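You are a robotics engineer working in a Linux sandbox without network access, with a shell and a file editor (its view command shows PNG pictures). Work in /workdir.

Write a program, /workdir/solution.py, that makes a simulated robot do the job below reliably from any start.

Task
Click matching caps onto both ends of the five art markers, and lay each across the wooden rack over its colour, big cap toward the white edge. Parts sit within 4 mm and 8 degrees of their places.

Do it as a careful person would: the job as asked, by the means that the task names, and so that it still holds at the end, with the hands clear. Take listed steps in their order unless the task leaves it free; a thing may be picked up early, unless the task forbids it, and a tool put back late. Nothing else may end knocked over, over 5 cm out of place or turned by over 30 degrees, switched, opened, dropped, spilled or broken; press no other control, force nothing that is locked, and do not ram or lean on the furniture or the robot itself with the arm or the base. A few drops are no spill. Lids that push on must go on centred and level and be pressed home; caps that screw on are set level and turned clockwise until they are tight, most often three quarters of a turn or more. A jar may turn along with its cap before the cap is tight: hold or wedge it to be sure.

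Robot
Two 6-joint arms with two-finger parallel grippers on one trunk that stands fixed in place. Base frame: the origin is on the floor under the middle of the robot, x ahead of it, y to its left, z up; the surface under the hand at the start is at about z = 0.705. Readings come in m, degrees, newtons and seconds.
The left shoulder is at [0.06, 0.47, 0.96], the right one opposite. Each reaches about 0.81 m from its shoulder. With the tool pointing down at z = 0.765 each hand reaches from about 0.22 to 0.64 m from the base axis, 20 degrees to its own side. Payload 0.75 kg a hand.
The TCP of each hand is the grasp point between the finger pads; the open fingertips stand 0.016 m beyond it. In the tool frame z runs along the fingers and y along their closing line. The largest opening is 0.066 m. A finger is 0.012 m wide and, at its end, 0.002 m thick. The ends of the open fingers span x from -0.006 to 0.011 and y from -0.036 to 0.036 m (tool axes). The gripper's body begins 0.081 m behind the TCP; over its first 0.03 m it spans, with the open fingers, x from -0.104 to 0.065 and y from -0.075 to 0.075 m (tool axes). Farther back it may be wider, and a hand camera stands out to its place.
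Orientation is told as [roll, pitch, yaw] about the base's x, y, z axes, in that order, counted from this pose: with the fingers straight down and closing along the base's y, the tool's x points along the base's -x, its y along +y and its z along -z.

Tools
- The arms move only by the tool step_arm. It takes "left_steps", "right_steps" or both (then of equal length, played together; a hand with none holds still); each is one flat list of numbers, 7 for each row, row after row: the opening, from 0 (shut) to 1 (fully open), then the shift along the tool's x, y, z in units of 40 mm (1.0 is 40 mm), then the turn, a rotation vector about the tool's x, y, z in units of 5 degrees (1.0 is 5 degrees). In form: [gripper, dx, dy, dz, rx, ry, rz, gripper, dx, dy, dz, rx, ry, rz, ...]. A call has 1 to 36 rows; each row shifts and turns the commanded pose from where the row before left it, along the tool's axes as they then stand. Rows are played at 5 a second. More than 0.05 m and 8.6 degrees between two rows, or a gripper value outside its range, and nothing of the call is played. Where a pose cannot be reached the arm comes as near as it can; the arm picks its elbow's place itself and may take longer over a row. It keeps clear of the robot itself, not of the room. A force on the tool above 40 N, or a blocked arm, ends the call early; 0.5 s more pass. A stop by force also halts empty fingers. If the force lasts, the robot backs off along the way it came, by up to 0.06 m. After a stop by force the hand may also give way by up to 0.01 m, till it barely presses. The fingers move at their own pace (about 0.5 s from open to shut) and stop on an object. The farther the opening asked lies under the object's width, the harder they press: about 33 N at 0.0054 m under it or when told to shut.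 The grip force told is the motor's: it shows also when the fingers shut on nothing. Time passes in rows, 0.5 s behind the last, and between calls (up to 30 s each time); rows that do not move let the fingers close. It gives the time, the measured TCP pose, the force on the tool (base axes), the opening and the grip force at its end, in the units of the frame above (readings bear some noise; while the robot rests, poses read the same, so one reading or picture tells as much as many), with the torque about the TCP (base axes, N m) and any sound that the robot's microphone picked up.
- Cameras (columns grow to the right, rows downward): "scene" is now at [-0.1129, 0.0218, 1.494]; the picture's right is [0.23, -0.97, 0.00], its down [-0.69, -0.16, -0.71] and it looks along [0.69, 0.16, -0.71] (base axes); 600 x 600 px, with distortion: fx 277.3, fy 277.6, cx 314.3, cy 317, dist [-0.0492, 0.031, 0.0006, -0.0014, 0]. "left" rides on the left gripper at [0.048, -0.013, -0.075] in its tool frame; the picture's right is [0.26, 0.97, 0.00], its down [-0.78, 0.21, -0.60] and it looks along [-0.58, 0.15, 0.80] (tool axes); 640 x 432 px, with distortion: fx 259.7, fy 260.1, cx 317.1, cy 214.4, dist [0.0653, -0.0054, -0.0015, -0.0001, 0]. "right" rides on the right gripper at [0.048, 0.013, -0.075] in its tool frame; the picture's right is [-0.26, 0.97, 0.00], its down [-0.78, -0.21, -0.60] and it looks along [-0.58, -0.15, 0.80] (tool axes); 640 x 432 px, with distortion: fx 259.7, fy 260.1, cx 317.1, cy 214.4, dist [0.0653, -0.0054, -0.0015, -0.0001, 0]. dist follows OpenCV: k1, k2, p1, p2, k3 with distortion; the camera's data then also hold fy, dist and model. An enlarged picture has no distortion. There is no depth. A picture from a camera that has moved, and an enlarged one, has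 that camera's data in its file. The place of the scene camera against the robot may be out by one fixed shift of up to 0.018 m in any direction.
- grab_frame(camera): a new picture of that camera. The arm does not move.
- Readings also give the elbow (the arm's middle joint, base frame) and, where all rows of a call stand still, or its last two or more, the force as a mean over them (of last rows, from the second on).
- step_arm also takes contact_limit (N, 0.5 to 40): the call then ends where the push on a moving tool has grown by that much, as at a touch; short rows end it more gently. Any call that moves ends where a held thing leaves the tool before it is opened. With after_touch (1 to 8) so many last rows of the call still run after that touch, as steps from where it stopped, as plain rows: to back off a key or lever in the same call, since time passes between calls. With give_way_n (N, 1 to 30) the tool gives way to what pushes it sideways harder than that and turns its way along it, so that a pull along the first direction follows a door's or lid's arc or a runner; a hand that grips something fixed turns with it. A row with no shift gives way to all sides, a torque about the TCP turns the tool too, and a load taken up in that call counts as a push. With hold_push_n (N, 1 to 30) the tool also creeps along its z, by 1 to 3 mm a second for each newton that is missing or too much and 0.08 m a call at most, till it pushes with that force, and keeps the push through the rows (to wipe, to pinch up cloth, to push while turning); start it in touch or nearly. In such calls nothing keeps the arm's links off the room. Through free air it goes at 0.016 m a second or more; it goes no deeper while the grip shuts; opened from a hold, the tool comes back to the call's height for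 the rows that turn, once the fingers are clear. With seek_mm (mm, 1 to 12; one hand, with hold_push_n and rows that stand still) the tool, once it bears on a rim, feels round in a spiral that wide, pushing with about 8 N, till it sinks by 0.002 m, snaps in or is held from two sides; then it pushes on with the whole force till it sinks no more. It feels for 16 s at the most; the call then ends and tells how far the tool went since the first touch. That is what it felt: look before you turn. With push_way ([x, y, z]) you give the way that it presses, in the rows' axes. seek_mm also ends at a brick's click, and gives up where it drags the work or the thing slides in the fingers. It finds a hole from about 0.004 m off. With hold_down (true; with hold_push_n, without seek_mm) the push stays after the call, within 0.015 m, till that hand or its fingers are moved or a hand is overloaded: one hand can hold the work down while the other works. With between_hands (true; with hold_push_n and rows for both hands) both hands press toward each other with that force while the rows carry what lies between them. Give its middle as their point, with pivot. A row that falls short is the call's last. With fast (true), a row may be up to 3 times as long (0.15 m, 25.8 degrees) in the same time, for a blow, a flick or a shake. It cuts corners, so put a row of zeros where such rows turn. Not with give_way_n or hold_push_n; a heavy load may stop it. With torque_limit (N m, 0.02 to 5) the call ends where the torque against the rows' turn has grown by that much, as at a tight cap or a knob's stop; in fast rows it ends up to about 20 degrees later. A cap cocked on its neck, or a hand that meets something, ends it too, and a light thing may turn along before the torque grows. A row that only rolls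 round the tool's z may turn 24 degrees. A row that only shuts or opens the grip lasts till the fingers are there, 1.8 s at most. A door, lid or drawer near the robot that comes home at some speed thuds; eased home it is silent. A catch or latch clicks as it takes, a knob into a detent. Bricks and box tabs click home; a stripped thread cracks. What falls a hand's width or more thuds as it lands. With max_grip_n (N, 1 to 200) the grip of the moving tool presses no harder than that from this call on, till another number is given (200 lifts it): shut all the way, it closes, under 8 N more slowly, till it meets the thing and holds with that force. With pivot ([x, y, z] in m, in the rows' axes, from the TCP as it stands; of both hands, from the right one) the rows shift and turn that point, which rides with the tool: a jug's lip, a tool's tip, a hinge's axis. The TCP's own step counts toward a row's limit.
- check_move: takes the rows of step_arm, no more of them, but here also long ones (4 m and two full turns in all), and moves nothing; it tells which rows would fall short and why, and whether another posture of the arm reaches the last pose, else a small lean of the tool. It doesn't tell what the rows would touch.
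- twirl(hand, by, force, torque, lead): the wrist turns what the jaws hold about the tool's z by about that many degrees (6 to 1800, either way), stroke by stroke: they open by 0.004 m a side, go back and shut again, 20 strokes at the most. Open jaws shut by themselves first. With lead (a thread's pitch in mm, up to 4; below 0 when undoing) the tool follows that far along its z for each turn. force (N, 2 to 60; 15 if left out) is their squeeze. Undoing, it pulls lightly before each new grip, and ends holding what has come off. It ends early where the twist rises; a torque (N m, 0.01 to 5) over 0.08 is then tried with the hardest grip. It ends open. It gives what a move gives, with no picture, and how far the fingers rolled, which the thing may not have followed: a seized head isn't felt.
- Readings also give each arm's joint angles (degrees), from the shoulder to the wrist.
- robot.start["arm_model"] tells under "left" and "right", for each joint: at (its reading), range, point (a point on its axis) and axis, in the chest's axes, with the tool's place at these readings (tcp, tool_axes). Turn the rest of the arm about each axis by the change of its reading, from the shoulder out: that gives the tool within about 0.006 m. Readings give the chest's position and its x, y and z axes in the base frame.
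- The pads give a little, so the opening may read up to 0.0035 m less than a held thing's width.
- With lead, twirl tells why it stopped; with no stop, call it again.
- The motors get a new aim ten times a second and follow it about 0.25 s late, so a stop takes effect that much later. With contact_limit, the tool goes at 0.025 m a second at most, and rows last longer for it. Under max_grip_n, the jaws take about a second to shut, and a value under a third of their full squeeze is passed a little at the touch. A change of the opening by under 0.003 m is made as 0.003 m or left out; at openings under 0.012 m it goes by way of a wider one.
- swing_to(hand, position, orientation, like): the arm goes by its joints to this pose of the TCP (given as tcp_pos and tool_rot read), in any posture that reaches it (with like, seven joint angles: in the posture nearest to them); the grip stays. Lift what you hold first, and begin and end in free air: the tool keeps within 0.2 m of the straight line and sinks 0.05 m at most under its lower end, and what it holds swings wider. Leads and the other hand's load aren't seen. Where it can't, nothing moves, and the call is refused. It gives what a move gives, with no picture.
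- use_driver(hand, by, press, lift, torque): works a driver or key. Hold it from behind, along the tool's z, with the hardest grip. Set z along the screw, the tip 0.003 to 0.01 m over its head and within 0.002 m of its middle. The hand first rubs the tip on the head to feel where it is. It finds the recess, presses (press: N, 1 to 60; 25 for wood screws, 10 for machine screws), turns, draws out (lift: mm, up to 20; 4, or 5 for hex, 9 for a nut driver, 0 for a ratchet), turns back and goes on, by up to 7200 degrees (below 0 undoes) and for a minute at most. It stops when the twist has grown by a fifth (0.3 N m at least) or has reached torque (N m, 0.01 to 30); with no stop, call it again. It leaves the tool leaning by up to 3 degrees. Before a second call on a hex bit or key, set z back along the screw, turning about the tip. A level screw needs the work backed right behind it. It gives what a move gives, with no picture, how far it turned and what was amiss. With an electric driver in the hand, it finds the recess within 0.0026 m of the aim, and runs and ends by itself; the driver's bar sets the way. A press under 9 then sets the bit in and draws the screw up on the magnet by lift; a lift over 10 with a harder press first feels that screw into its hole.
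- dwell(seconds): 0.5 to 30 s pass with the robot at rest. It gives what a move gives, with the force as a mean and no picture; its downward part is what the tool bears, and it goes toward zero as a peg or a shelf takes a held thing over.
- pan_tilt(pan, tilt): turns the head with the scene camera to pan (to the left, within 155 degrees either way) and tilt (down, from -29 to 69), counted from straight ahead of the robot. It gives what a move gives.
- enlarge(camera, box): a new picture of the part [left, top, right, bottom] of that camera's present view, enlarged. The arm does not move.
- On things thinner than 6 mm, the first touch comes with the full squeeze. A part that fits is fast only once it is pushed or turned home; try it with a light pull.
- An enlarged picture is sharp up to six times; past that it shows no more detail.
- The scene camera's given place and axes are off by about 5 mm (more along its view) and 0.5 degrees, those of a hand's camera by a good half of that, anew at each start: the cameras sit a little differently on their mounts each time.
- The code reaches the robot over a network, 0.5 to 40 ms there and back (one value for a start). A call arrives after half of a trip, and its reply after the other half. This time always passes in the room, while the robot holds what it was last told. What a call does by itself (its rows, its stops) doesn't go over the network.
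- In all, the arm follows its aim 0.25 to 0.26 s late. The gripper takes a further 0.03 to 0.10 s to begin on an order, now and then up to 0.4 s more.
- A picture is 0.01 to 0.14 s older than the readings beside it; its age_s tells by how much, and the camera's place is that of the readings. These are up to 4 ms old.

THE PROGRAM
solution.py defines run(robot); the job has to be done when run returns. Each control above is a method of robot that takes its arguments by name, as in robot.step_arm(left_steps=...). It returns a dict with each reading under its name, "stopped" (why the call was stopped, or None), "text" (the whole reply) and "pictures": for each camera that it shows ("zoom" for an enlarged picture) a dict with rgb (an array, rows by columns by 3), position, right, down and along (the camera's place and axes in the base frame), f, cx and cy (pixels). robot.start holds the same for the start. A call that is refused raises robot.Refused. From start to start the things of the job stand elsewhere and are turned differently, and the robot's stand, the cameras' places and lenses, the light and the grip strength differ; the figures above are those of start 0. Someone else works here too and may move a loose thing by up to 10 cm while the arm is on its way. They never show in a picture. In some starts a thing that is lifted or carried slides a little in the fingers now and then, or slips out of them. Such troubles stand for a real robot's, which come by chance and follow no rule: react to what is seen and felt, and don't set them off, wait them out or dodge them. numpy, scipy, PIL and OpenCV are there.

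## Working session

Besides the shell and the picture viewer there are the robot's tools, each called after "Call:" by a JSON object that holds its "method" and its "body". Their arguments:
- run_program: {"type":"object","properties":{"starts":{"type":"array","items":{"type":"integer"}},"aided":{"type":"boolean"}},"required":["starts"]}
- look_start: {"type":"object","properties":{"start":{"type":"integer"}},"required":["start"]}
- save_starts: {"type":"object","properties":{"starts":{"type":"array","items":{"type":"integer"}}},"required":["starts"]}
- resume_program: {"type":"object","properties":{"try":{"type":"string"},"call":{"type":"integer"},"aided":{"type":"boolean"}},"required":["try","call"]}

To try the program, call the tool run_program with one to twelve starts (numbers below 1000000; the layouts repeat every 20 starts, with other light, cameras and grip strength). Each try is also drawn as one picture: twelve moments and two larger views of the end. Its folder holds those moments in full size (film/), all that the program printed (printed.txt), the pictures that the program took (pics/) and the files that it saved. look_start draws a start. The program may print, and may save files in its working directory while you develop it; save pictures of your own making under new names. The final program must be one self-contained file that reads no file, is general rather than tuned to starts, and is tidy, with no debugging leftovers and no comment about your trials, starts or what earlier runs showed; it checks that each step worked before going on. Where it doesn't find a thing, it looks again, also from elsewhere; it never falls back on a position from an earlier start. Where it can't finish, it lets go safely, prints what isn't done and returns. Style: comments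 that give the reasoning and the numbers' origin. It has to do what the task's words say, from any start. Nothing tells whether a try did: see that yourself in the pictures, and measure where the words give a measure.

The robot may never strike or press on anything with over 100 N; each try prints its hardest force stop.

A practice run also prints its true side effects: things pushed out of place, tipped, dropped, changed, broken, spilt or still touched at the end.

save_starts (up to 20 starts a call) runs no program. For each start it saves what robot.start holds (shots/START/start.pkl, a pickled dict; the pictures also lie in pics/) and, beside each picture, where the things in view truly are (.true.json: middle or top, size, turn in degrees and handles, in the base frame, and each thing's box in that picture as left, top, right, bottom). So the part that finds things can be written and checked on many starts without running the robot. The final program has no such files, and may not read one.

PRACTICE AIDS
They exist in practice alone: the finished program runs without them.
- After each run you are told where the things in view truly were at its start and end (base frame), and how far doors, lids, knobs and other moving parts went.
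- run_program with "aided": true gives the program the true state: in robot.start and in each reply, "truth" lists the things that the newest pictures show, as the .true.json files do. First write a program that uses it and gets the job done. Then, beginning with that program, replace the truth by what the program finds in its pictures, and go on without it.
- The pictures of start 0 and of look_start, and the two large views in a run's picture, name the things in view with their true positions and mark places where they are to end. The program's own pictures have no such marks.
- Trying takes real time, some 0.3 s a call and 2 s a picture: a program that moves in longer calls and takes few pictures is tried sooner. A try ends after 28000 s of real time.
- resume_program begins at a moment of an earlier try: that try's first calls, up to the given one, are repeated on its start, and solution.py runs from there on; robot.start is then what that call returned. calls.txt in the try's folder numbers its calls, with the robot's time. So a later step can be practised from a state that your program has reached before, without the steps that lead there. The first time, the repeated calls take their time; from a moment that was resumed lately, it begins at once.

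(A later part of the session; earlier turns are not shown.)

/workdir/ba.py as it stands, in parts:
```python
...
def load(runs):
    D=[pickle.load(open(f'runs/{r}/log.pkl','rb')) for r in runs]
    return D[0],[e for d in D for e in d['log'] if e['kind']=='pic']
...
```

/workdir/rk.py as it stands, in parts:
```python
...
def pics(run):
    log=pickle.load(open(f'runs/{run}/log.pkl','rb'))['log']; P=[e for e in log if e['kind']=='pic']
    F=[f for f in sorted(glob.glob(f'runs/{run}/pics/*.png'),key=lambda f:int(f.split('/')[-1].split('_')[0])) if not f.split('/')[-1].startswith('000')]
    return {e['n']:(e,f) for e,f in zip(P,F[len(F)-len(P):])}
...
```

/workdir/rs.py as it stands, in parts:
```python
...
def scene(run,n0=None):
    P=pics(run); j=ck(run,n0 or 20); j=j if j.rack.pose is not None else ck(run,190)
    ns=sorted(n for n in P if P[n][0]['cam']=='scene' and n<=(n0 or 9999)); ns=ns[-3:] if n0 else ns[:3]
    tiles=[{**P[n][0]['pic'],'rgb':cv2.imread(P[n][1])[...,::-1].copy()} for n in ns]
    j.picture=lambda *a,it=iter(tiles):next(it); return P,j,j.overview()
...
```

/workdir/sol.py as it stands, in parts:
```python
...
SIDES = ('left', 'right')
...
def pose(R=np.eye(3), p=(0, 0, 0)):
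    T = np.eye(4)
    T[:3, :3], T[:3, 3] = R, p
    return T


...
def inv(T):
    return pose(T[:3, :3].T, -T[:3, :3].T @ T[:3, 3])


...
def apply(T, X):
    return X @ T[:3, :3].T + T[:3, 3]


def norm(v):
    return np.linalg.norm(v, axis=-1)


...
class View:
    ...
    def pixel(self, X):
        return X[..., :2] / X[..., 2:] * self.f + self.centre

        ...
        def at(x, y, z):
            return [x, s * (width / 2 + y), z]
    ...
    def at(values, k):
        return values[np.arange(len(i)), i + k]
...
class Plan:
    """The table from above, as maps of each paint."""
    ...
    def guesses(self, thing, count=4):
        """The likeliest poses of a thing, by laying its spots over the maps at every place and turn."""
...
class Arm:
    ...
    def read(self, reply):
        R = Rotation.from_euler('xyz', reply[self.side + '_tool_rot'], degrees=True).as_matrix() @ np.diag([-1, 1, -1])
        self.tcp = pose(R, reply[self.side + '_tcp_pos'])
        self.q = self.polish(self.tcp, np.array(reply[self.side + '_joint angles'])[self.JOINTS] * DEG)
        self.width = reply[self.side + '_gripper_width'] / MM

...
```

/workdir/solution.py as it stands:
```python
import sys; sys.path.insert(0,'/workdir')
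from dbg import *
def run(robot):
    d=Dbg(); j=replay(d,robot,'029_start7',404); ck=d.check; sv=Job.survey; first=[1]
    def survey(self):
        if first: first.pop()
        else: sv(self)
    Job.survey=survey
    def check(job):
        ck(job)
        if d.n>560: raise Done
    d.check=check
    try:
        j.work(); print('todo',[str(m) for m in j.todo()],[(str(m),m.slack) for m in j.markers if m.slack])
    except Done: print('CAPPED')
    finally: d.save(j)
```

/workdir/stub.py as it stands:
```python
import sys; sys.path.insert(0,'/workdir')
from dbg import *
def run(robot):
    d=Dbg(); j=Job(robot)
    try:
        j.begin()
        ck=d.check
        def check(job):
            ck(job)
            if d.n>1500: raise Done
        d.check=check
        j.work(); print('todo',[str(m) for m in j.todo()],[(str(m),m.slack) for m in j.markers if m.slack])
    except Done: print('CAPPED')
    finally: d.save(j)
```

View /workdir/runs/030_start7/film.png

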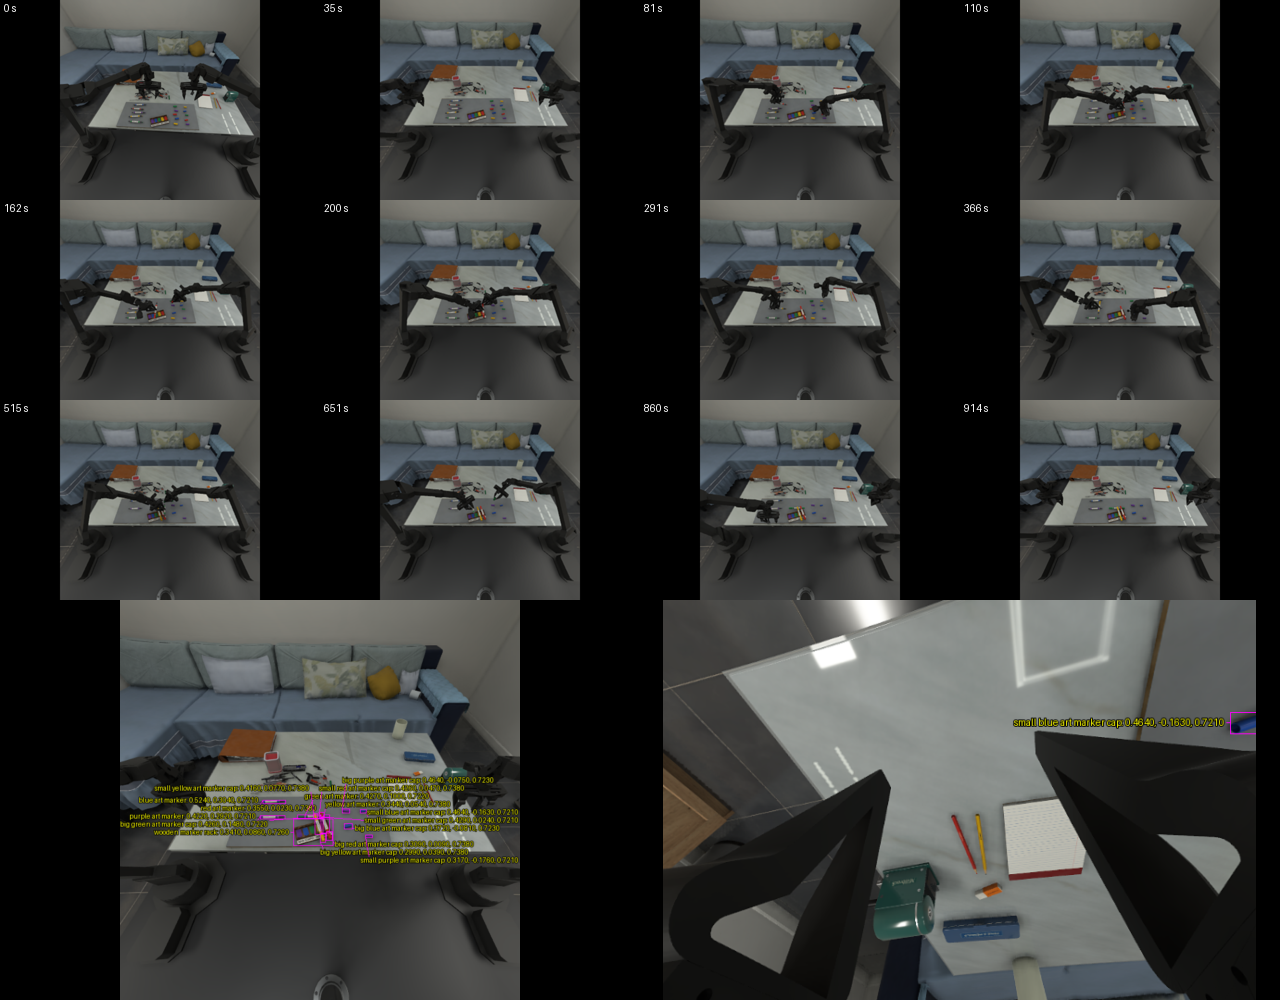

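```bash
cd /workdir && python3 - <<'E'
from rs import *
import re
seen=set()
for f in sorted(glob.glob('runs/02[3589]*/log.pkl'))[::-1]:
    s=f.split('start')[1].split('/')[0]
    if s in seen: continue
    seen.add(s)
    L=[e for e in pickle.load(open(f,'rb'))['log'] if e['kind']=='call']
    g={a:np.median([e['r'][a+'_grip_force'] for e in L if 8<e['r'][a+'_gripper_width']*1000<17]) for a in SIDES}
    T=open(f.replace('log.pkl','out.txt')).read().split('\n'); out=[]
    for i,l in enumerate(T):
        if '] press' in l: last=l
        if '] clicked' in l:
            w=l.split(); F=[np.array(eval(x)) for x in re.findall(r'\[[-\d.]+, [-\d.]+, [-\d.]+\]',last)]
            out.append(f"{w[2][0]}{w[3][0]}{float(last.split()[2]):.0f}/{(norm(F[0])+norm(F[1]))/2:.0f}")
    print(s,{k:round(float(v),1) for k,v in g.items()},' '.join(out))
E
python3 - <<'E'
import pickle
L=[e for e in pickle.load(open('/workdir/runs/029_start7/log.pkl','rb'))['log'] if e['kind']=='call']
for e in L:
    if e['n'] in (324,354,360,364,365,366,376,385,386,387): r=e['r']; print(e['n'],r['left_grip_force'],r['right_grip_force'],r['left_gripper_width'],r['right_gripper_width'])
print([e for e in L if e['n']==365][0]['r']['text'][-700:])
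E
```

```text
8 {'left': 26.0, 'right': 26.0} bp27/22 sp16/17 bb24/26 sb24/25 bg18/19 sg18/20 br21/26 sr16/18 by18/17 sy18/23
7 {'left': 30.0, 'right': 30.0} sr15/15 br20/18 sy15/16 by18/22 sg24/23 sb15/24 bb20/21 sp15/17 bp15/21
6 {'left': 33.0, 'right': 33.0} bp20/23 sp16/18 bb18/20 sb18/20 bg18/28 sg24/27 by18/20 sy21/21 br22/20 sr15/18
17 {'left': 33.0, 'right': 33.0} bp22/26 sp21/26 bb20/21 sb20/23 bg20/22 sg18/22 by24/28 sy16/19 br18/18 sr22/26
1 {'left': 28.0, 'right': 28.0} bp21/24 sp21/24 bb12/13 sb22/24 bg18/17 sg20/26 by20/23 sy20/18 br22/26 sr20/18
0 {'left': 33.0, 'right': 33.0} bp15/12 sp20/26 bb15/13 sb20/22 bg22/25 sg15/14 by18/21 sy21/21 br18/16 sr15/21
9 {'left': 33.0, 'right': 33.0} bp18/20 sp20/24 bb15/23 sb21/19 bg22/28 sg22/21 by18/19 sy15/14 br20/26 sr21/26
4 {'left': 33.0, 'right': 33.0} bp16/25 sp15/22 bb16/23 sb16/24 bg24/22 sg16/17 by26/24 sy18/20 br20/21 sr16/23
2 {'left': 24.0, 'right': 24.0} bp22/22 sp20/20 bb22/25 sb15/21 bg18/14 sg21/25 by15/15 sy15/19 br16/22 sr24/30
5 {'left': 30.0, 'right': 29.9} br20/23 sr20/26 by15/12 sy15/13 bg18/25 sg16/22 sb15/20 bb20/21 sp16/20 bp18/22
15 {'left': 32.0, 'right': 32.0} bp16/23 sp21/28 bb20/23 sb18/24 bg24/29 sg20/23 by24/26 sy16/15 br18/17 sr18/18
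12 {'left': 29.0, 'right': 29.0} sr16/15 br16/23 sy22/25 by20/21 sg15/20 bg12/10 sb16/18 bb26/28 sp15/15 bp21/23
11 {'left': 28.0, 'right': 28.0} sr21/20 br27/30 by18/21 sy18/17 bg22/24 sg21/21 bb16/19 sb21/20 bp20/20 sp18/22
3 {'left': 31.0, 'right': 31.0} bp21/25 sp18/22 bb22/23 sb18/21 bg18/22 sg15/23 by21/23 sy18/20 br18/22 sr16/22
13 {'left': 31.0, 'right': 31.0} sr18/24 br22/20 sy20/19 by22/21 sg18/20 bg21/25 sb22/28 bb21/27 sp22/22 bp18/19
324 29.7 30.3 0.0137 0.013
354 30.2 30.0 0.0137 0.013
360 30.0 29.8 0.0137 0.013
364 29.2 29.8 0.0137 0.013
365 30.4 29.8 0.0137 0.013
366 29.9 29.8 0.0137 0.013
376 29.8 30.2 0.0137 0.013
385 30.2 30.3 0.0137 0.013
386 29.9 29.4 0.0137 0.013
387 30.3 29.8 0.0137 0.013
ipper_width: 0.0137
left_grip_force: 30.4
left_joint angles: [44.2, 36.5, 0.0, 102.5, 85.2, 29.9, -28.3]
left_elbow: [0.222, 0.3121, 1.166]
right_tcp_pos: [0.4283, 0.0225, 0.7998]
right_tool_rot: [42.6, 0.5, 4.1]
right_contact_force: [17.2, -5.0, -0.4]
right_ft_torque: [0.19, -0.44, -0.62]
right_gripper_width: 0.013
right_grip_force: 29.8
right_joint angles: [43.3, 49.9, 0.0, 72.4, 53.2, 41.3, 3.0]
right_elbow: [0.2551, -0.2857, 1.1079]
left joints allow a turn about the tool's z of: [140.0, -200.0]
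right joints allow a turn about the tool's z of: [170.0, -170.0]
chest position: [-0.0001, 0.0, 0.9601]
chest axes: [[1.0, 0.0, 0.0], [0.0, 1.0, 0.0], [0.0, 0.0, 1.0]]
head pan, tilt: [0.1, 53.1]
```

```bash
cd /workdir && python3 - <<'E'
from rs import *
P=pics('030_start7'); print(sorted(n for n in P if n>470))
P,j,v=scene('030_start7',528)
m=j.markers[2]; print(m.has,m.slack,m.pose[:3,3],j.rack.has)
pl=Plan(v,j.head)
print([ (at[:3,3]*1000).round() for at in pl.guesses(m,8)])
c=v.pixel(apply(inv(j.head),np.array([.42,.1,.72]))).astype(int)
a=cv2.resize(v.raw[c[1]-130:c[1]+170,c[0]-200:c[0]+200,::-1],None,fx=2,fy=2,interpolation=cv2.INTER_CUBIC)
b=cv2.resize((np.dstack([pl.maps['white'],pl.maps['green'],pl.maps['white']])*255).astype(np.uint8)[::-1,::-1],(1017,600))
cv2.imwrite('m.png',np.hstack([a,b]))
E
```

```text
[]
{'big', 'small'} {'small'} [0.47 0.08 0.72] {'yellow', 'red'}
[array([596.,  40., 721.]), array([594.,  16., 721.]), array([618.,  22., 721.]), array([602.,  54., 721.]), array([578.,  34., 721.]), array([576.,  56., 721.]), array([616.,  42., 721.]), array([630.,  36., 721.])]
```

View /workdir/m.png

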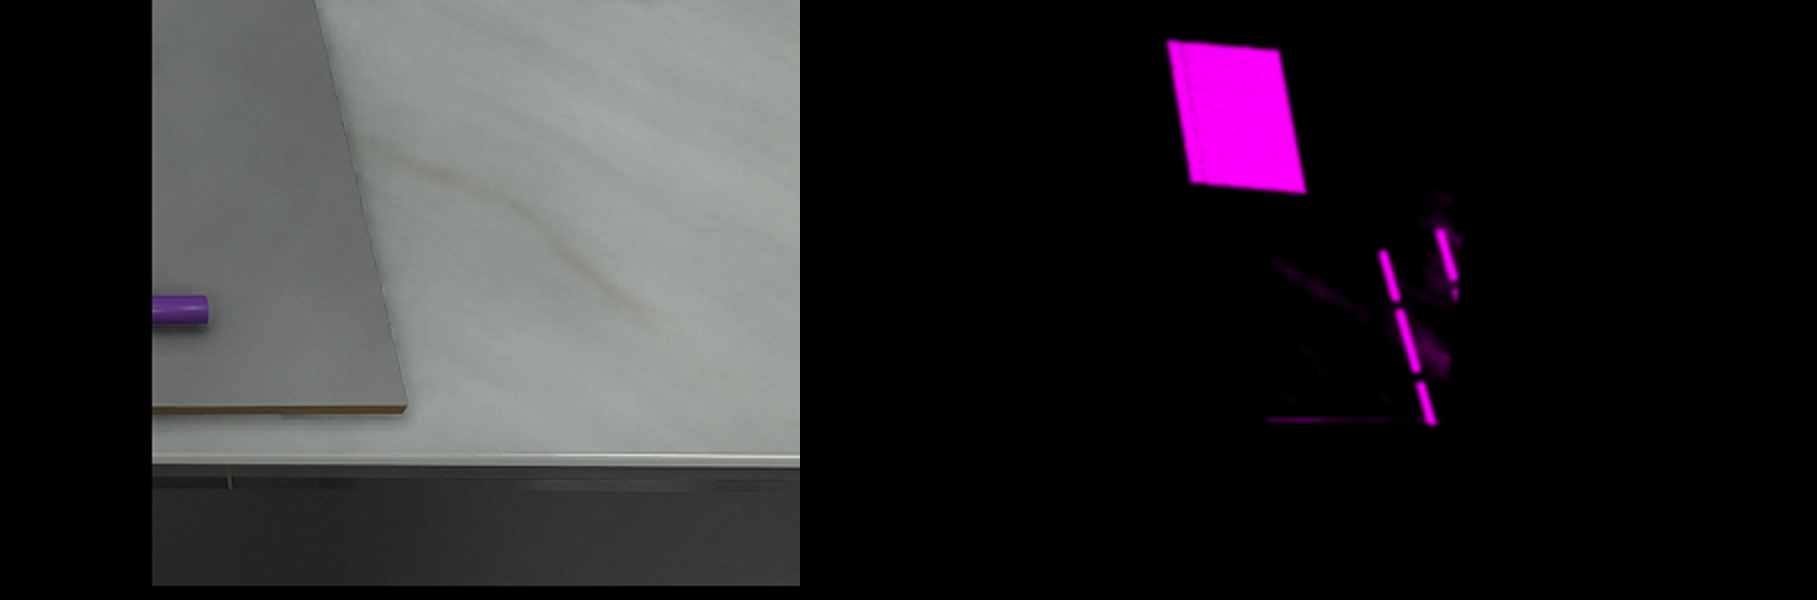

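```bash
cd /workdir && cp stub.py solution.py && wc -l sol.py && sed -n 1,420p sol.py
```

```text
1547 sol.py
from contextlib import suppress
from itertools import product

import cv2
import numpy as np
from scipy.linalg import block_diag
from scipy.ndimage import gaussian_filter1d
from scipy.spatial.transform import Rotation

MM, DEG = 1e-3, np.pi / 180
UP = np.array([0.0, 0.0, 1.0])
DOWN = np.diag([-1.0, 1, -1, 1])
SIDES = ('left', 'right')
HUE = {'red': 2, 'yellow': 45, 'green': 138, 'blue': 222, 'purple': 274}
WOOD_HUE = 27
TABLE, MAT = 0.705, 0.714
RADIUS = {'marker': 7.5, 'big': 7.93, 'small': 6.7}
HALF = {'marker': 45.5, 'big': 17.7, 'small': 14.5}
END = {'big': 1, 'small': -1}
BARREL = [(-45.5, 7.5, -43.1, 7.5, 'w'), (-43.1, 7.4, -31.4, 7.4, 'c'), (-31.4, 7.5, 31.4, 7.5, 'w'),
          (31.4, 7.4, 43.1, 7.4, 'c'), (43.1, 7.5, 45.5, 7.5, 'w')]
BARE = {'big': [(45.5, 6, 58.5, 6, 'g'), (58.5, 6, 66.5, 3.9, 'g'), (66.5, 2.8, 71, 2.8, 'c'), (71, 2.8, 75.5, 1.2, 'c')],
        'small': [(-70.3, 1, -64.5, 1.3, 'c'), (-64.5, 1.9, -55.5, 5, 'g'), (-55.5, 5, -45.5, 5, 'g')]}
SLOT = {'red': 64, 'yellow': 32, 'green': 0, 'blue': -32, 'purple': -64}
PATCH_X, PATCH_Y, RAIL_X, TOOTH_Z = 22, 12, 24.5, 13
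STRIP_IN, STRIP_OUT, STRIP_Y = 33.2, 52.8, 82
PAD_X, TIP_Z, FULL_OPEN = 2.5, 16, 66
IN_HAND = np.array([3 * MM, 0.4 * MM, 2 * MM, 3 * DEG, 0.7 * DEG])
UNITS = np.repeat([MM, DEG], 3)
ON_MAT = np.array([1, 1, 0.1, 0.01, 0.1, 1.5]) * UNITS
RACK_PLAY = np.array([1, 1, 1.5, 2, 1, 1]) * UNITS
ADRIFT = np.array([4, 4, 6, 0.01, 4, 3]) * UNITS
SEARCH = np.array([6, 6, 0, 0, 0, 10]) * UNITS
REST = {**RADIUS, 'rack': 10}
SEATED, CENTRED = 13.8, -1.0
TRUNK, TRUNK_GAP = np.array([0.15, 0.822]), 42 * MM
BODY = MM * np.array([[x, s * y, z] for s in (1, 0.5, 0, -0.5, -1) for x, y, z in (
    (65, 35, -68), (25, 80, -81), (-25, 80, -81), (-62, 30, -95), (-115, 30, -95), (-115, 30, -120), (53, 37, -170), (-53, 37, -170))])
HANDOVER = 1.2
FAST = 25 * MM
CLEAR = 0.772
RELEASE = 27
ROUNDS = 12
HARD = 25
GOOD = {'rack': 0.6, 'marker': 0.7, 'big': 0.75, 'small': 0.75}
ENOUGH = {'rack': 0.35, 'marker': 0.5, 'big': 0.55, 'small': 0.55}
CLOSE = {'rack': 0.25, 'marker': 0.55, 'big': 0.55, 'small': 0.55}
FORCES = np.r_[3:15:3, 15:32:1.5]
NIB = {'big': 30, 'small': 25}
GUIDE = {'big': 11, 'small': 8}
PAINT = {'c': 0, 'w': 1, 'g': 2, 'k': 3, 'e': 4}


class Trouble(Exception):
    """A step didn't work out."""


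def trace(*a, **k):
    pass


# ---------------------------------------------------------------- geometry

def rot(v):
    return cv2.Rodrigues(np.asarray(v, float))[0]


def rotvec(R):
    return Rotation.from_matrix(R).as_rotvec()


def pose(R=np.eye(3), p=(0, 0, 0)):
    T = np.eye(4)
    T[:3, :3], T[:3, 3] = R, p
    return T


def shift(x=0.0, y=0.0, z=0.0):
    return pose(p=(x, y, z))


def turn(x=0.0, y=0.0, z=0.0):
    return pose(rot([x, y, z]))


def heading(T):
    return turn(z=np.arctan2(T[1, 0], T[0, 0]))


def inv(T):
    return pose(T[:3, :3].T, -T[:3, :3].T @ T[:3, 3])


def twist(x):
    return pose(rot(x[3:6]), x[:3])


def nudged(grip, d):
    pads = shift(PAD_X * MM, 0, 10 * MM)
    return pads @ twist([d[0], d[1], d[2], 0, d[3], d[4]]) @ inv(pads) @ grip


def between(A, B):
    D = inv(A) @ B
    return np.r_[D[:3, 3], rotvec(D[:3, :3])]


def apply(T, X):
    return X @ T[:3, :3].T + T[:3, 3]


def norm(v):
    return np.linalg.norm(v, axis=-1)


def unit(v):
    return v / (norm(v)[..., None] + 1e-12)


def square(M):
    u, _, vt = np.linalg.svd(M)
    return u @ vt


def first(option):
    return option[0]


def jacobian(f, x):
    y = f(x)
    return np.array([(f(x + 1e-6 * e) - y) / 1e-6 for e in np.eye(len(x))]).T


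# ---------------------------------------------------------------- pictures

class View:
    def __init__(self, picture, camera):
        self.camera = camera
        rgb, self.f = picture['rgb'], picture['f']
        self.centre = np.array([picture['cx'], picture['cy']])
        if 'dist' in picture:
            lens = np.array([[self.f, 0, self.centre[0]], [0, picture['fy'], self.centre[1]], [0, 0, 1]])
            ideal = lens.copy()
            ideal[1, 1] = self.f
            maps = cv2.initUndistortRectifyMap(lens, np.array(picture['dist']), None, ideal, rgb.shape[1::-1], cv2.CV_32FC1)
            rgb = cv2.remap(rgb, *maps, cv2.INTER_CUBIC)
        self.raw = rgb
        self.pose = pose(square(np.c_[picture['right'], picture['down'], picture['along']]), picture['position'])
        self.size = np.array(rgb.shape[1::-1])
        image = rgb.astype(np.float32)
        top = image.max(2)
        grey = image[(top > 45) & (top < 240) & (top - image.min(2) < 0.3 * top)]
        image = cv2.GaussianBlur(image / np.median(grey, 0), (0, 0), 0.7)
        self.luma = image.mean(2)
        self.chroma = image.max(2) - image.min(2)
        self.hue = cv2.cvtColor(image, cv2.COLOR_RGB2HSV)[..., 0]
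        self.maps = {}

    def colour(self, name):
        if name not in self.maps:
            off = np.abs((self.hue - HUE.get(name, WOOD_HUE) + 180) % 360 - 180)
            limit = 19 if name in ('red', 'yellow', 'wood') else 30
            self.maps[name] = self.chroma * np.clip((limit - off) / 8, 0, 1)
        return self.maps[name]

    def pixel(self, X):
        return X[..., :2] / X[..., 2:] * self.f + self.centre

    def inside(self, uv, margin=3):
        return ((uv > margin) & (uv < self.size - 1 - margin)).all(-1)


def sample(image, uv):
    uv = uv.astype(np.float32)
    return cv2.remap(image, uv[..., 0], uv[..., 1], cv2.INTER_LINEAR, borderMode=cv2.BORDER_REPLICATE)


def edge_rows(points, tangent, inward, paint):
    return np.c_[points * MM, np.broadcast_to(tangent, points.shape), np.broadcast_to(inward, points.shape),
                 np.full(len(points), PAINT[paint])]


def line(a, b, inward, paint, step):
    a, b = np.array(a, float), np.array(b, float)
    at = np.linspace(0, 1, int(norm(b - a) / step) + 2)[1:-1, None]
    return edge_rows(a + (b - a) * at, unit(b - a), inward, paint)


def lathe_edges(profile, eye, step=1.5):
    eye = eye / MM
    facing, rows = np.arctan2(eye[2], eye[1]), [np.zeros((0, 10))]
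    for i, (x0, r0, x1, r1, paint) in enumerate(profile):
        slope = (r1 - r0) / (x1 - x0)
        cos = (r0 + slope * (eye[0] - x0)) / np.hypot(eye[1], eye[2])
        if abs(cos) > 0.95:
            continue
        half = np.arccos(cos)
        for a in (facing + half, facing - half):
            out = np.array([0, np.cos(a), np.sin(a)])
            rows.append(line([x0, 0, 0] + r0 * out, [x1, 0, 0] + r1 * out, -out, paint, step * (2 if paint == 'w' else 1)))
        if paint != 'c' or r0 < 5:
            continue
        for x, r, inward, last in ((x0, r0, 1, i == 0), (x1, r1, -1, i == len(profile) - 1)):
            beyond = i - 2 * inward
            if 0 <= beyond < len(profile) and profile[beyond][4] == 'c' and abs(profile[beyond][1 + inward] - x) < 3:
                continue
            if last and (eye[0] - x) * inward < 0:
                a = facing + np.arange(half + 0.2, 2 * np.pi - half - 0.19, step / r)
            else:
                a = facing + np.arange(0.25 - half, half - 0.24, step / r)
            rows.append(edge_rows(np.c_[x + 0 * a, r * np.cos(a), r * np.sin(a)], np.c_[0 * a, -np.sin(a), np.cos(a)],
                                  [inward, 0, 0], 'c'))
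    return np.vstack(rows)


def patch_edges(colour, eye):
    eye, y, rows = eye / MM, SLOT[colour], []
    for s in (1, -1):
        rim = np.vstack([line([-PATCH_X, y + s * PATCH_Y, 0], [PATCH_X, y + s * PATCH_Y, 0], [0, -s, 0], 'c', 2),
                         line([s * PATCH_X, y - PATCH_Y, 0], [s * PATCH_X, y + PATCH_Y, 0], [-s, 0, 0], 'c', 2)])
        x = rim[:, 0] / MM
        rows.append(rim[np.abs(x + (eye[0] - x) * TOOTH_Z / eye[2]) < RAIL_X - 1])
    return np.vstack(rows)


def strip_edges(eye):
    rows = [line([STRIP_OUT, -STRIP_Y, 0], [STRIP_OUT, STRIP_Y, 0], [-1, 0, 0], 'w', 1)]
    rows += [line([STRIP_OUT - 10, s * STRIP_Y, 0], [STRIP_OUT, s * STRIP_Y, 0], [0, -s, 0], 'w', 1) for s in (1, -1)]
    if eye[0] > STRIP_IN * MM:
        rows.append(line([STRIP_IN, -STRIP_Y, 0], [STRIP_IN, STRIP_Y, 0], [1, 0, 0], 'w', 1))
    return np.vstack(rows)


def flanks(colour, eye):
    """The long sides of the caps of a marker in its slot, which don't depend on how far along it lies."""
    middle = slot(colour)[:3, 3]
    rows = lathe_edges([(-69, RADIUS['small'], -49, RADIUS['small'], 'c'), (51, RADIUS['big'], 77, RADIUS['big'], 'c')], eye - middle)
    rows[:, :3] += middle
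    return rows[rows[:, 3] > 0.9]


def unhidden(rows, eye, filled):
    """Those of the rack's edge points that the markers in these slots don't hide."""
    for colour in filled:
        P = rows[:, 1:3] / MM
        ray, to_axis = unit(eye[1:] / MM - P), [SLOT[colour], SEATED] - P
        rows = rows[np.abs(ray[:, 0] * to_axis[:, 1] - ray[:, 1] * to_axis[:, 0]) > RADIUS['marker'] + 2]
    return rows


def finger_edges(width):
    rows = []
    for s in (1, -1):
        def at(x, y, z):
            return [x, s * (width / 2 + y), z]
        rows += [line(at(7.45, 0, 16), at(-2.45, 0, 16), [0, s, 0], 'k', 1.2),
                 line(at(-2.45, 0, 16), at(-9.1, 1.8, -4), [0, s, 0], 'k', 1.5),
                 line(at(7.45, 1.95, 16), at(11.7, 10.4, -4), [-1, -s / 2, 0], 'k', 1.5)]
    return np.vstack(rows)


def find_edges(view, T, rows, colour, reach):
    X = apply(T, rows[:, :3])
    keep = X[:, 2] > 0.02
    keep[keep] = view.inside(view.pixel(X[keep]))
    rows, X = rows[keep], X[keep]
    p = view.pixel(X)
    if not len(rows):
        return X, p, p, np.zeros(0), 0
    t, inward = (unit(view.pixel(X + rows[:, i:i + 3] @ T[:3, :3].T * 1e-4) - p) for i in (3, 6))
    n = np.c_[-t[:, 1], t[:, 0]]
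    n *= np.sign(np.sum(n * inward, 1))[:, None]
    d = np.arange(-reach - 4, reach + 4.01, 0.5)
    uv = p[:, None] + d[:, None] * n[:, None]
    luma, chroma, tint = (sum(sample(image, uv + k * t[:, None]) for k in (-1, 0, 1)) / 3
                          for image in (view.luma, view.chroma, view.colour(colour) if colour else view.chroma))
    paint = rows[:, 9].astype(int)
    level = np.choose(paint[:, None], [tint, luma, -luma, -luma, tint])
    slope = gaussian_filter1d(level, 1.5, axis=1, order=1)
    peak = (slope >= np.roll(slope, 1, 1)) & (slope > np.roll(slope, -1, 1)) & (np.abs(d) <= reach)
    i = np.clip(np.argmax(slope * peak * np.exp(-0.5 * (d / reach) ** 2), 1), 7, len(d) - 8)

    def at(values, k):
        return values[np.arange(len(i)), i + k]
    a, b, c = at(slope, -1), at(slope, 0), at(slope, 1)
    found = p + (d[i] + 0.25 * (a - c) / np.minimum(a - 2 * b + c, -1e-6))[:, None] * n
    lit = at(luma, -7) + at(chroma, -7) > 0.33
    plain = lit & (at(luma, 7) > 0.28) & (at(tint, 5) < 0.3)
    keep = at(peak, 0) & (at(level, 5) - at(level, -5) > 0.15) & view.inside(found)
    tinted = at(tint, -6) < 0.5 * at(tint, 6)
    keep &= np.choose(paint, [lit & tinted, plain, plain & (at(tint, -5) < 0.3), at(luma, 5) < 0.35, tinted])
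    tried = len(rows) if view.camera == 'scene' else np.sum(keep | lit | (paint == PAINT['k']))
    return rows[keep, :3], found[keep], n[keep], np.array([1, 0.6, 0.3, 1, 1])[paint[keep]], tried


class Fit:
    """shapes: (view, edges(eye), colour); place(x): each shape's pose in its camera."""

    def __init__(self, shapes, place, prior, reaches, x=None):
        prior = np.asarray(prior, float)
        stiff = np.diag(prior ** -2) if prior.ndim == 1 else np.linalg.inv(prior)
        x = np.zeros(len(prior)) if x is None else np.array(x, float)
        for reach in reaches:
            found = [find_edges(view, T, edges(inv(T)[:3, 3]), colour, reach)
                     for (view, edges, colour), T in zip(shapes, place(x))]

            def misses(x):
                return np.concatenate([np.sum((shape[0].pixel(apply(T, f[0])) - f[1]) * f[2], 1)
                                       for shape, T, f in zip(shapes, place(x), found)])
            trust, miss, J = np.concatenate([f[3] for f in found]), misses(x), jacobian(misses, x)
            step = np.zeros(len(x))
            for scale in np.geomspace(max(reach / 2, 1), max(reach / 8, 0.6), 6):
                w = trust / (1 + ((miss + J @ step) / scale) ** 2) ** 2 / (1.2 * scale) ** 2
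                H = J.T @ (J * w[:, None]) + stiff
                step = -np.linalg.solve(H, J.T @ (w * miss) + stiff @ x)
            x = x + step
        close = np.split(np.abs(misses(x)) < max(1.0, reach / 3), np.cumsum([len(f[0]) for f in found])[:-1])
        self.x, self.cov = x, np.linalg.inv(H)
        self.hits, self.tried = np.array([c.sum() for c in close]), np.array([f[4] for f in found])
        trace('fit', shapes, place(x), found, self)


class Thing:
    def __init__(self, kind, colour, at=None):
        self.kind, self.colour, self.pose = kind, colour, at
        self.has, self.slack = set(), set()
        self.mouth_seen, self.seen, self.missed = False, False, None
        self.rounds = self.shelved = self.squeezed = 0
        self.play = RACK_PLAY if kind == 'rack' else ON_MAT

    def __str__(self):
        return {'rack': 'rack', 'marker': f'{self.colour} marker'}.get(self.kind, f'{self.kind} {self.colour} cap')

    def profile(self):
        if self.kind != 'marker':
            return [(-HALF[self.kind], RADIUS[self.kind], HALF[self.kind], RADIUS[self.kind], 'c')]
        ends = dict(BARE)
        for kind in self.has:
            x = END[kind] * (HALF['marker'] + HALF[kind])
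            ends[kind] = [(x - HALF[kind], RADIUS[kind], x + HALF[kind], RADIUS[kind], 'c')]
        return ends['small'] + BARREL + ends['big']

    def axis(self, count=5):
        """Points along the thing's length, in its own frame."""
        if self.kind == 'rack':
            return np.linspace([0, -76 * MM, 0], [0, 76 * MM, 0], count)
        return np.linspace([self.profile()[0][0] * MM, 0, 0], [self.profile()[-1][2] * MM, 0, 0], count)

    def spots(self):
        """Places (mm) seen from above, each with a paint that it shows (+1) or doesn't (-1)."""
        if self.kind == 'rack':
            return ([(x, y, c, 1) for c, y in SLOT.items() if c not in self.has for x in (-10, 0, 10)]
                    + [(47, y, 'white', 1) for y in (-48, -16, 16, 48)]
                    + [(x, y, 'wood', 1) for x in (-33, 33) for y in (-48, -16, 16, 48)])
        c, half, r = self.colour, HALF[self.kind], RADIUS[self.kind]
        if self.kind == 'marker':
            return ([(x, y, c, sign) for x in (-37, 37) for y, sign in ((-13, -1), (-4, 1), (0, 1), (4, 1), (13, -1))]
                    + [(x, 0, 'white', 1) for x in (-26, -13, 0, 13, 26)])
        return ([(x, y, c, sign) for x in (4 - half, 0, half - 4) for y, sign in ((-2 * r, -1), (-3, 1), (3, 1), (2 * r, -1))]
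                + [(x * (half + r + 2), 0, c, -1) for x in (-1, 1)])

    def distance(self, points):
        """How far the nearest of some points is from the thing."""
        X = apply(inv(self.pose), points) / MM
        if self.kind == 'rack':
            boxes = [([-40, -84, -10], [54, 84, 0])] + [([x - 4, -80, 0], [x + 4, 80, TOOTH_Z]) for x in (-28.5, 28.5)]
        else:
            boxes = [self.axis(2) / MM]
        return min(norm(X - np.clip(X, *box)).min() for box in boxes) * MM - RADIUS.get(self.kind, 0) * MM

    def edges(self, eye):
        rows = lathe_edges(self.profile(), eye)
        if self.kind in END:
            rows[rows[:, 0] > (HALF[self.kind] - 7) * MM, 9] = PAINT['e']
        return rows

    def shapes(self, view):
        if self.kind == 'rack':
            wood = [(view, lambda eye, c=c: unhidden(patch_edges(c, eye) if c else strip_edges(eye), eye, self.has), c)
                    for c in [*SLOT, None]]
            return wood + [(view, lambda eye, c=c: flanks(c, eye), c) for c in self.has]
        return [(view, self.edges, self.colour)]

    def match(self, view, eye, at, reaches, play):
        """Fit the thing to one picture from a guess: the share of its edges found, and its pose."""
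        shapes = self.shapes(view)
        fit = Fit(shapes, lambda x: [inv(eye) @ at @ twist(x)] * len(shapes), np.maximum(SEARCH, play), reaches)
        return fit.hits.sum() / max(fit.tried.sum(), 30), at @ twist(fit.x)

    def wears(self, kind, view, eye):
        """Whether a marker shows this cap's colour where the bare nib's holder would be grey."""
        spots = apply(inv(eye) @ self.pose @ seat(kind), np.array([[x, 0, 0] for x in (9, 12, 15)]) * MM)
        return sample(view.colour(self.colour), view.pixel(spots)[None]).max() > 0.15

    def find_mouth(self, view, at):
        """Tell by the end that faces the camera which way round a cap lies. at: the cap's pose in the camera."""
        eye, half, r = inv(at)[:3, 3], HALF[self.kind] * MM, RADIUS[self.kind] * MM
        end, up = np.array([np.sign(eye[0]) * half, 0, 0]), unit(eye * [0, 1, 1])
        if abs(eye[0]) - half < np.sin(22 * DEG) * norm(eye - end) or norm(eye) > 0.25:
            return

        def face(across, heights):
            points = [end + r * (a * np.cross([1, 0, 0], up) + h * up) for a in across for h in heights]
            return view.pixel(apply(at, np.array(points)))[None]
        row = np.linspace(-0.45, 0.45, 5)
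        parts = face(row, (0.05, 0.2, 0.35)), face(row, (-0.4, -0.55, -0.7)), face((-0.85, 0.85), np.linspace(-0.3, 0.3, 5))
        if min(sample(view.colour(self.colour), uv).min() for uv in parts) < 0.06:
            return
        upper, lower, rim = (np.median(sample(view.luma, uv)) for uv in parts)
        depth = upper ** 2 / (lower * rim)
        trace('mouth', str(self), eye[0] > 0, round(depth, 2))
        self.mouth_seen = not 0.65 < depth < 0.85
        if self.mouth_seen and (depth < 0.75) != (eye[0] > 0):
            self.pose = self.pose @ turn(z=np.pi)


class Plan:
    """The table from above, as maps of each paint."""
    CELL = 2 * MM
```

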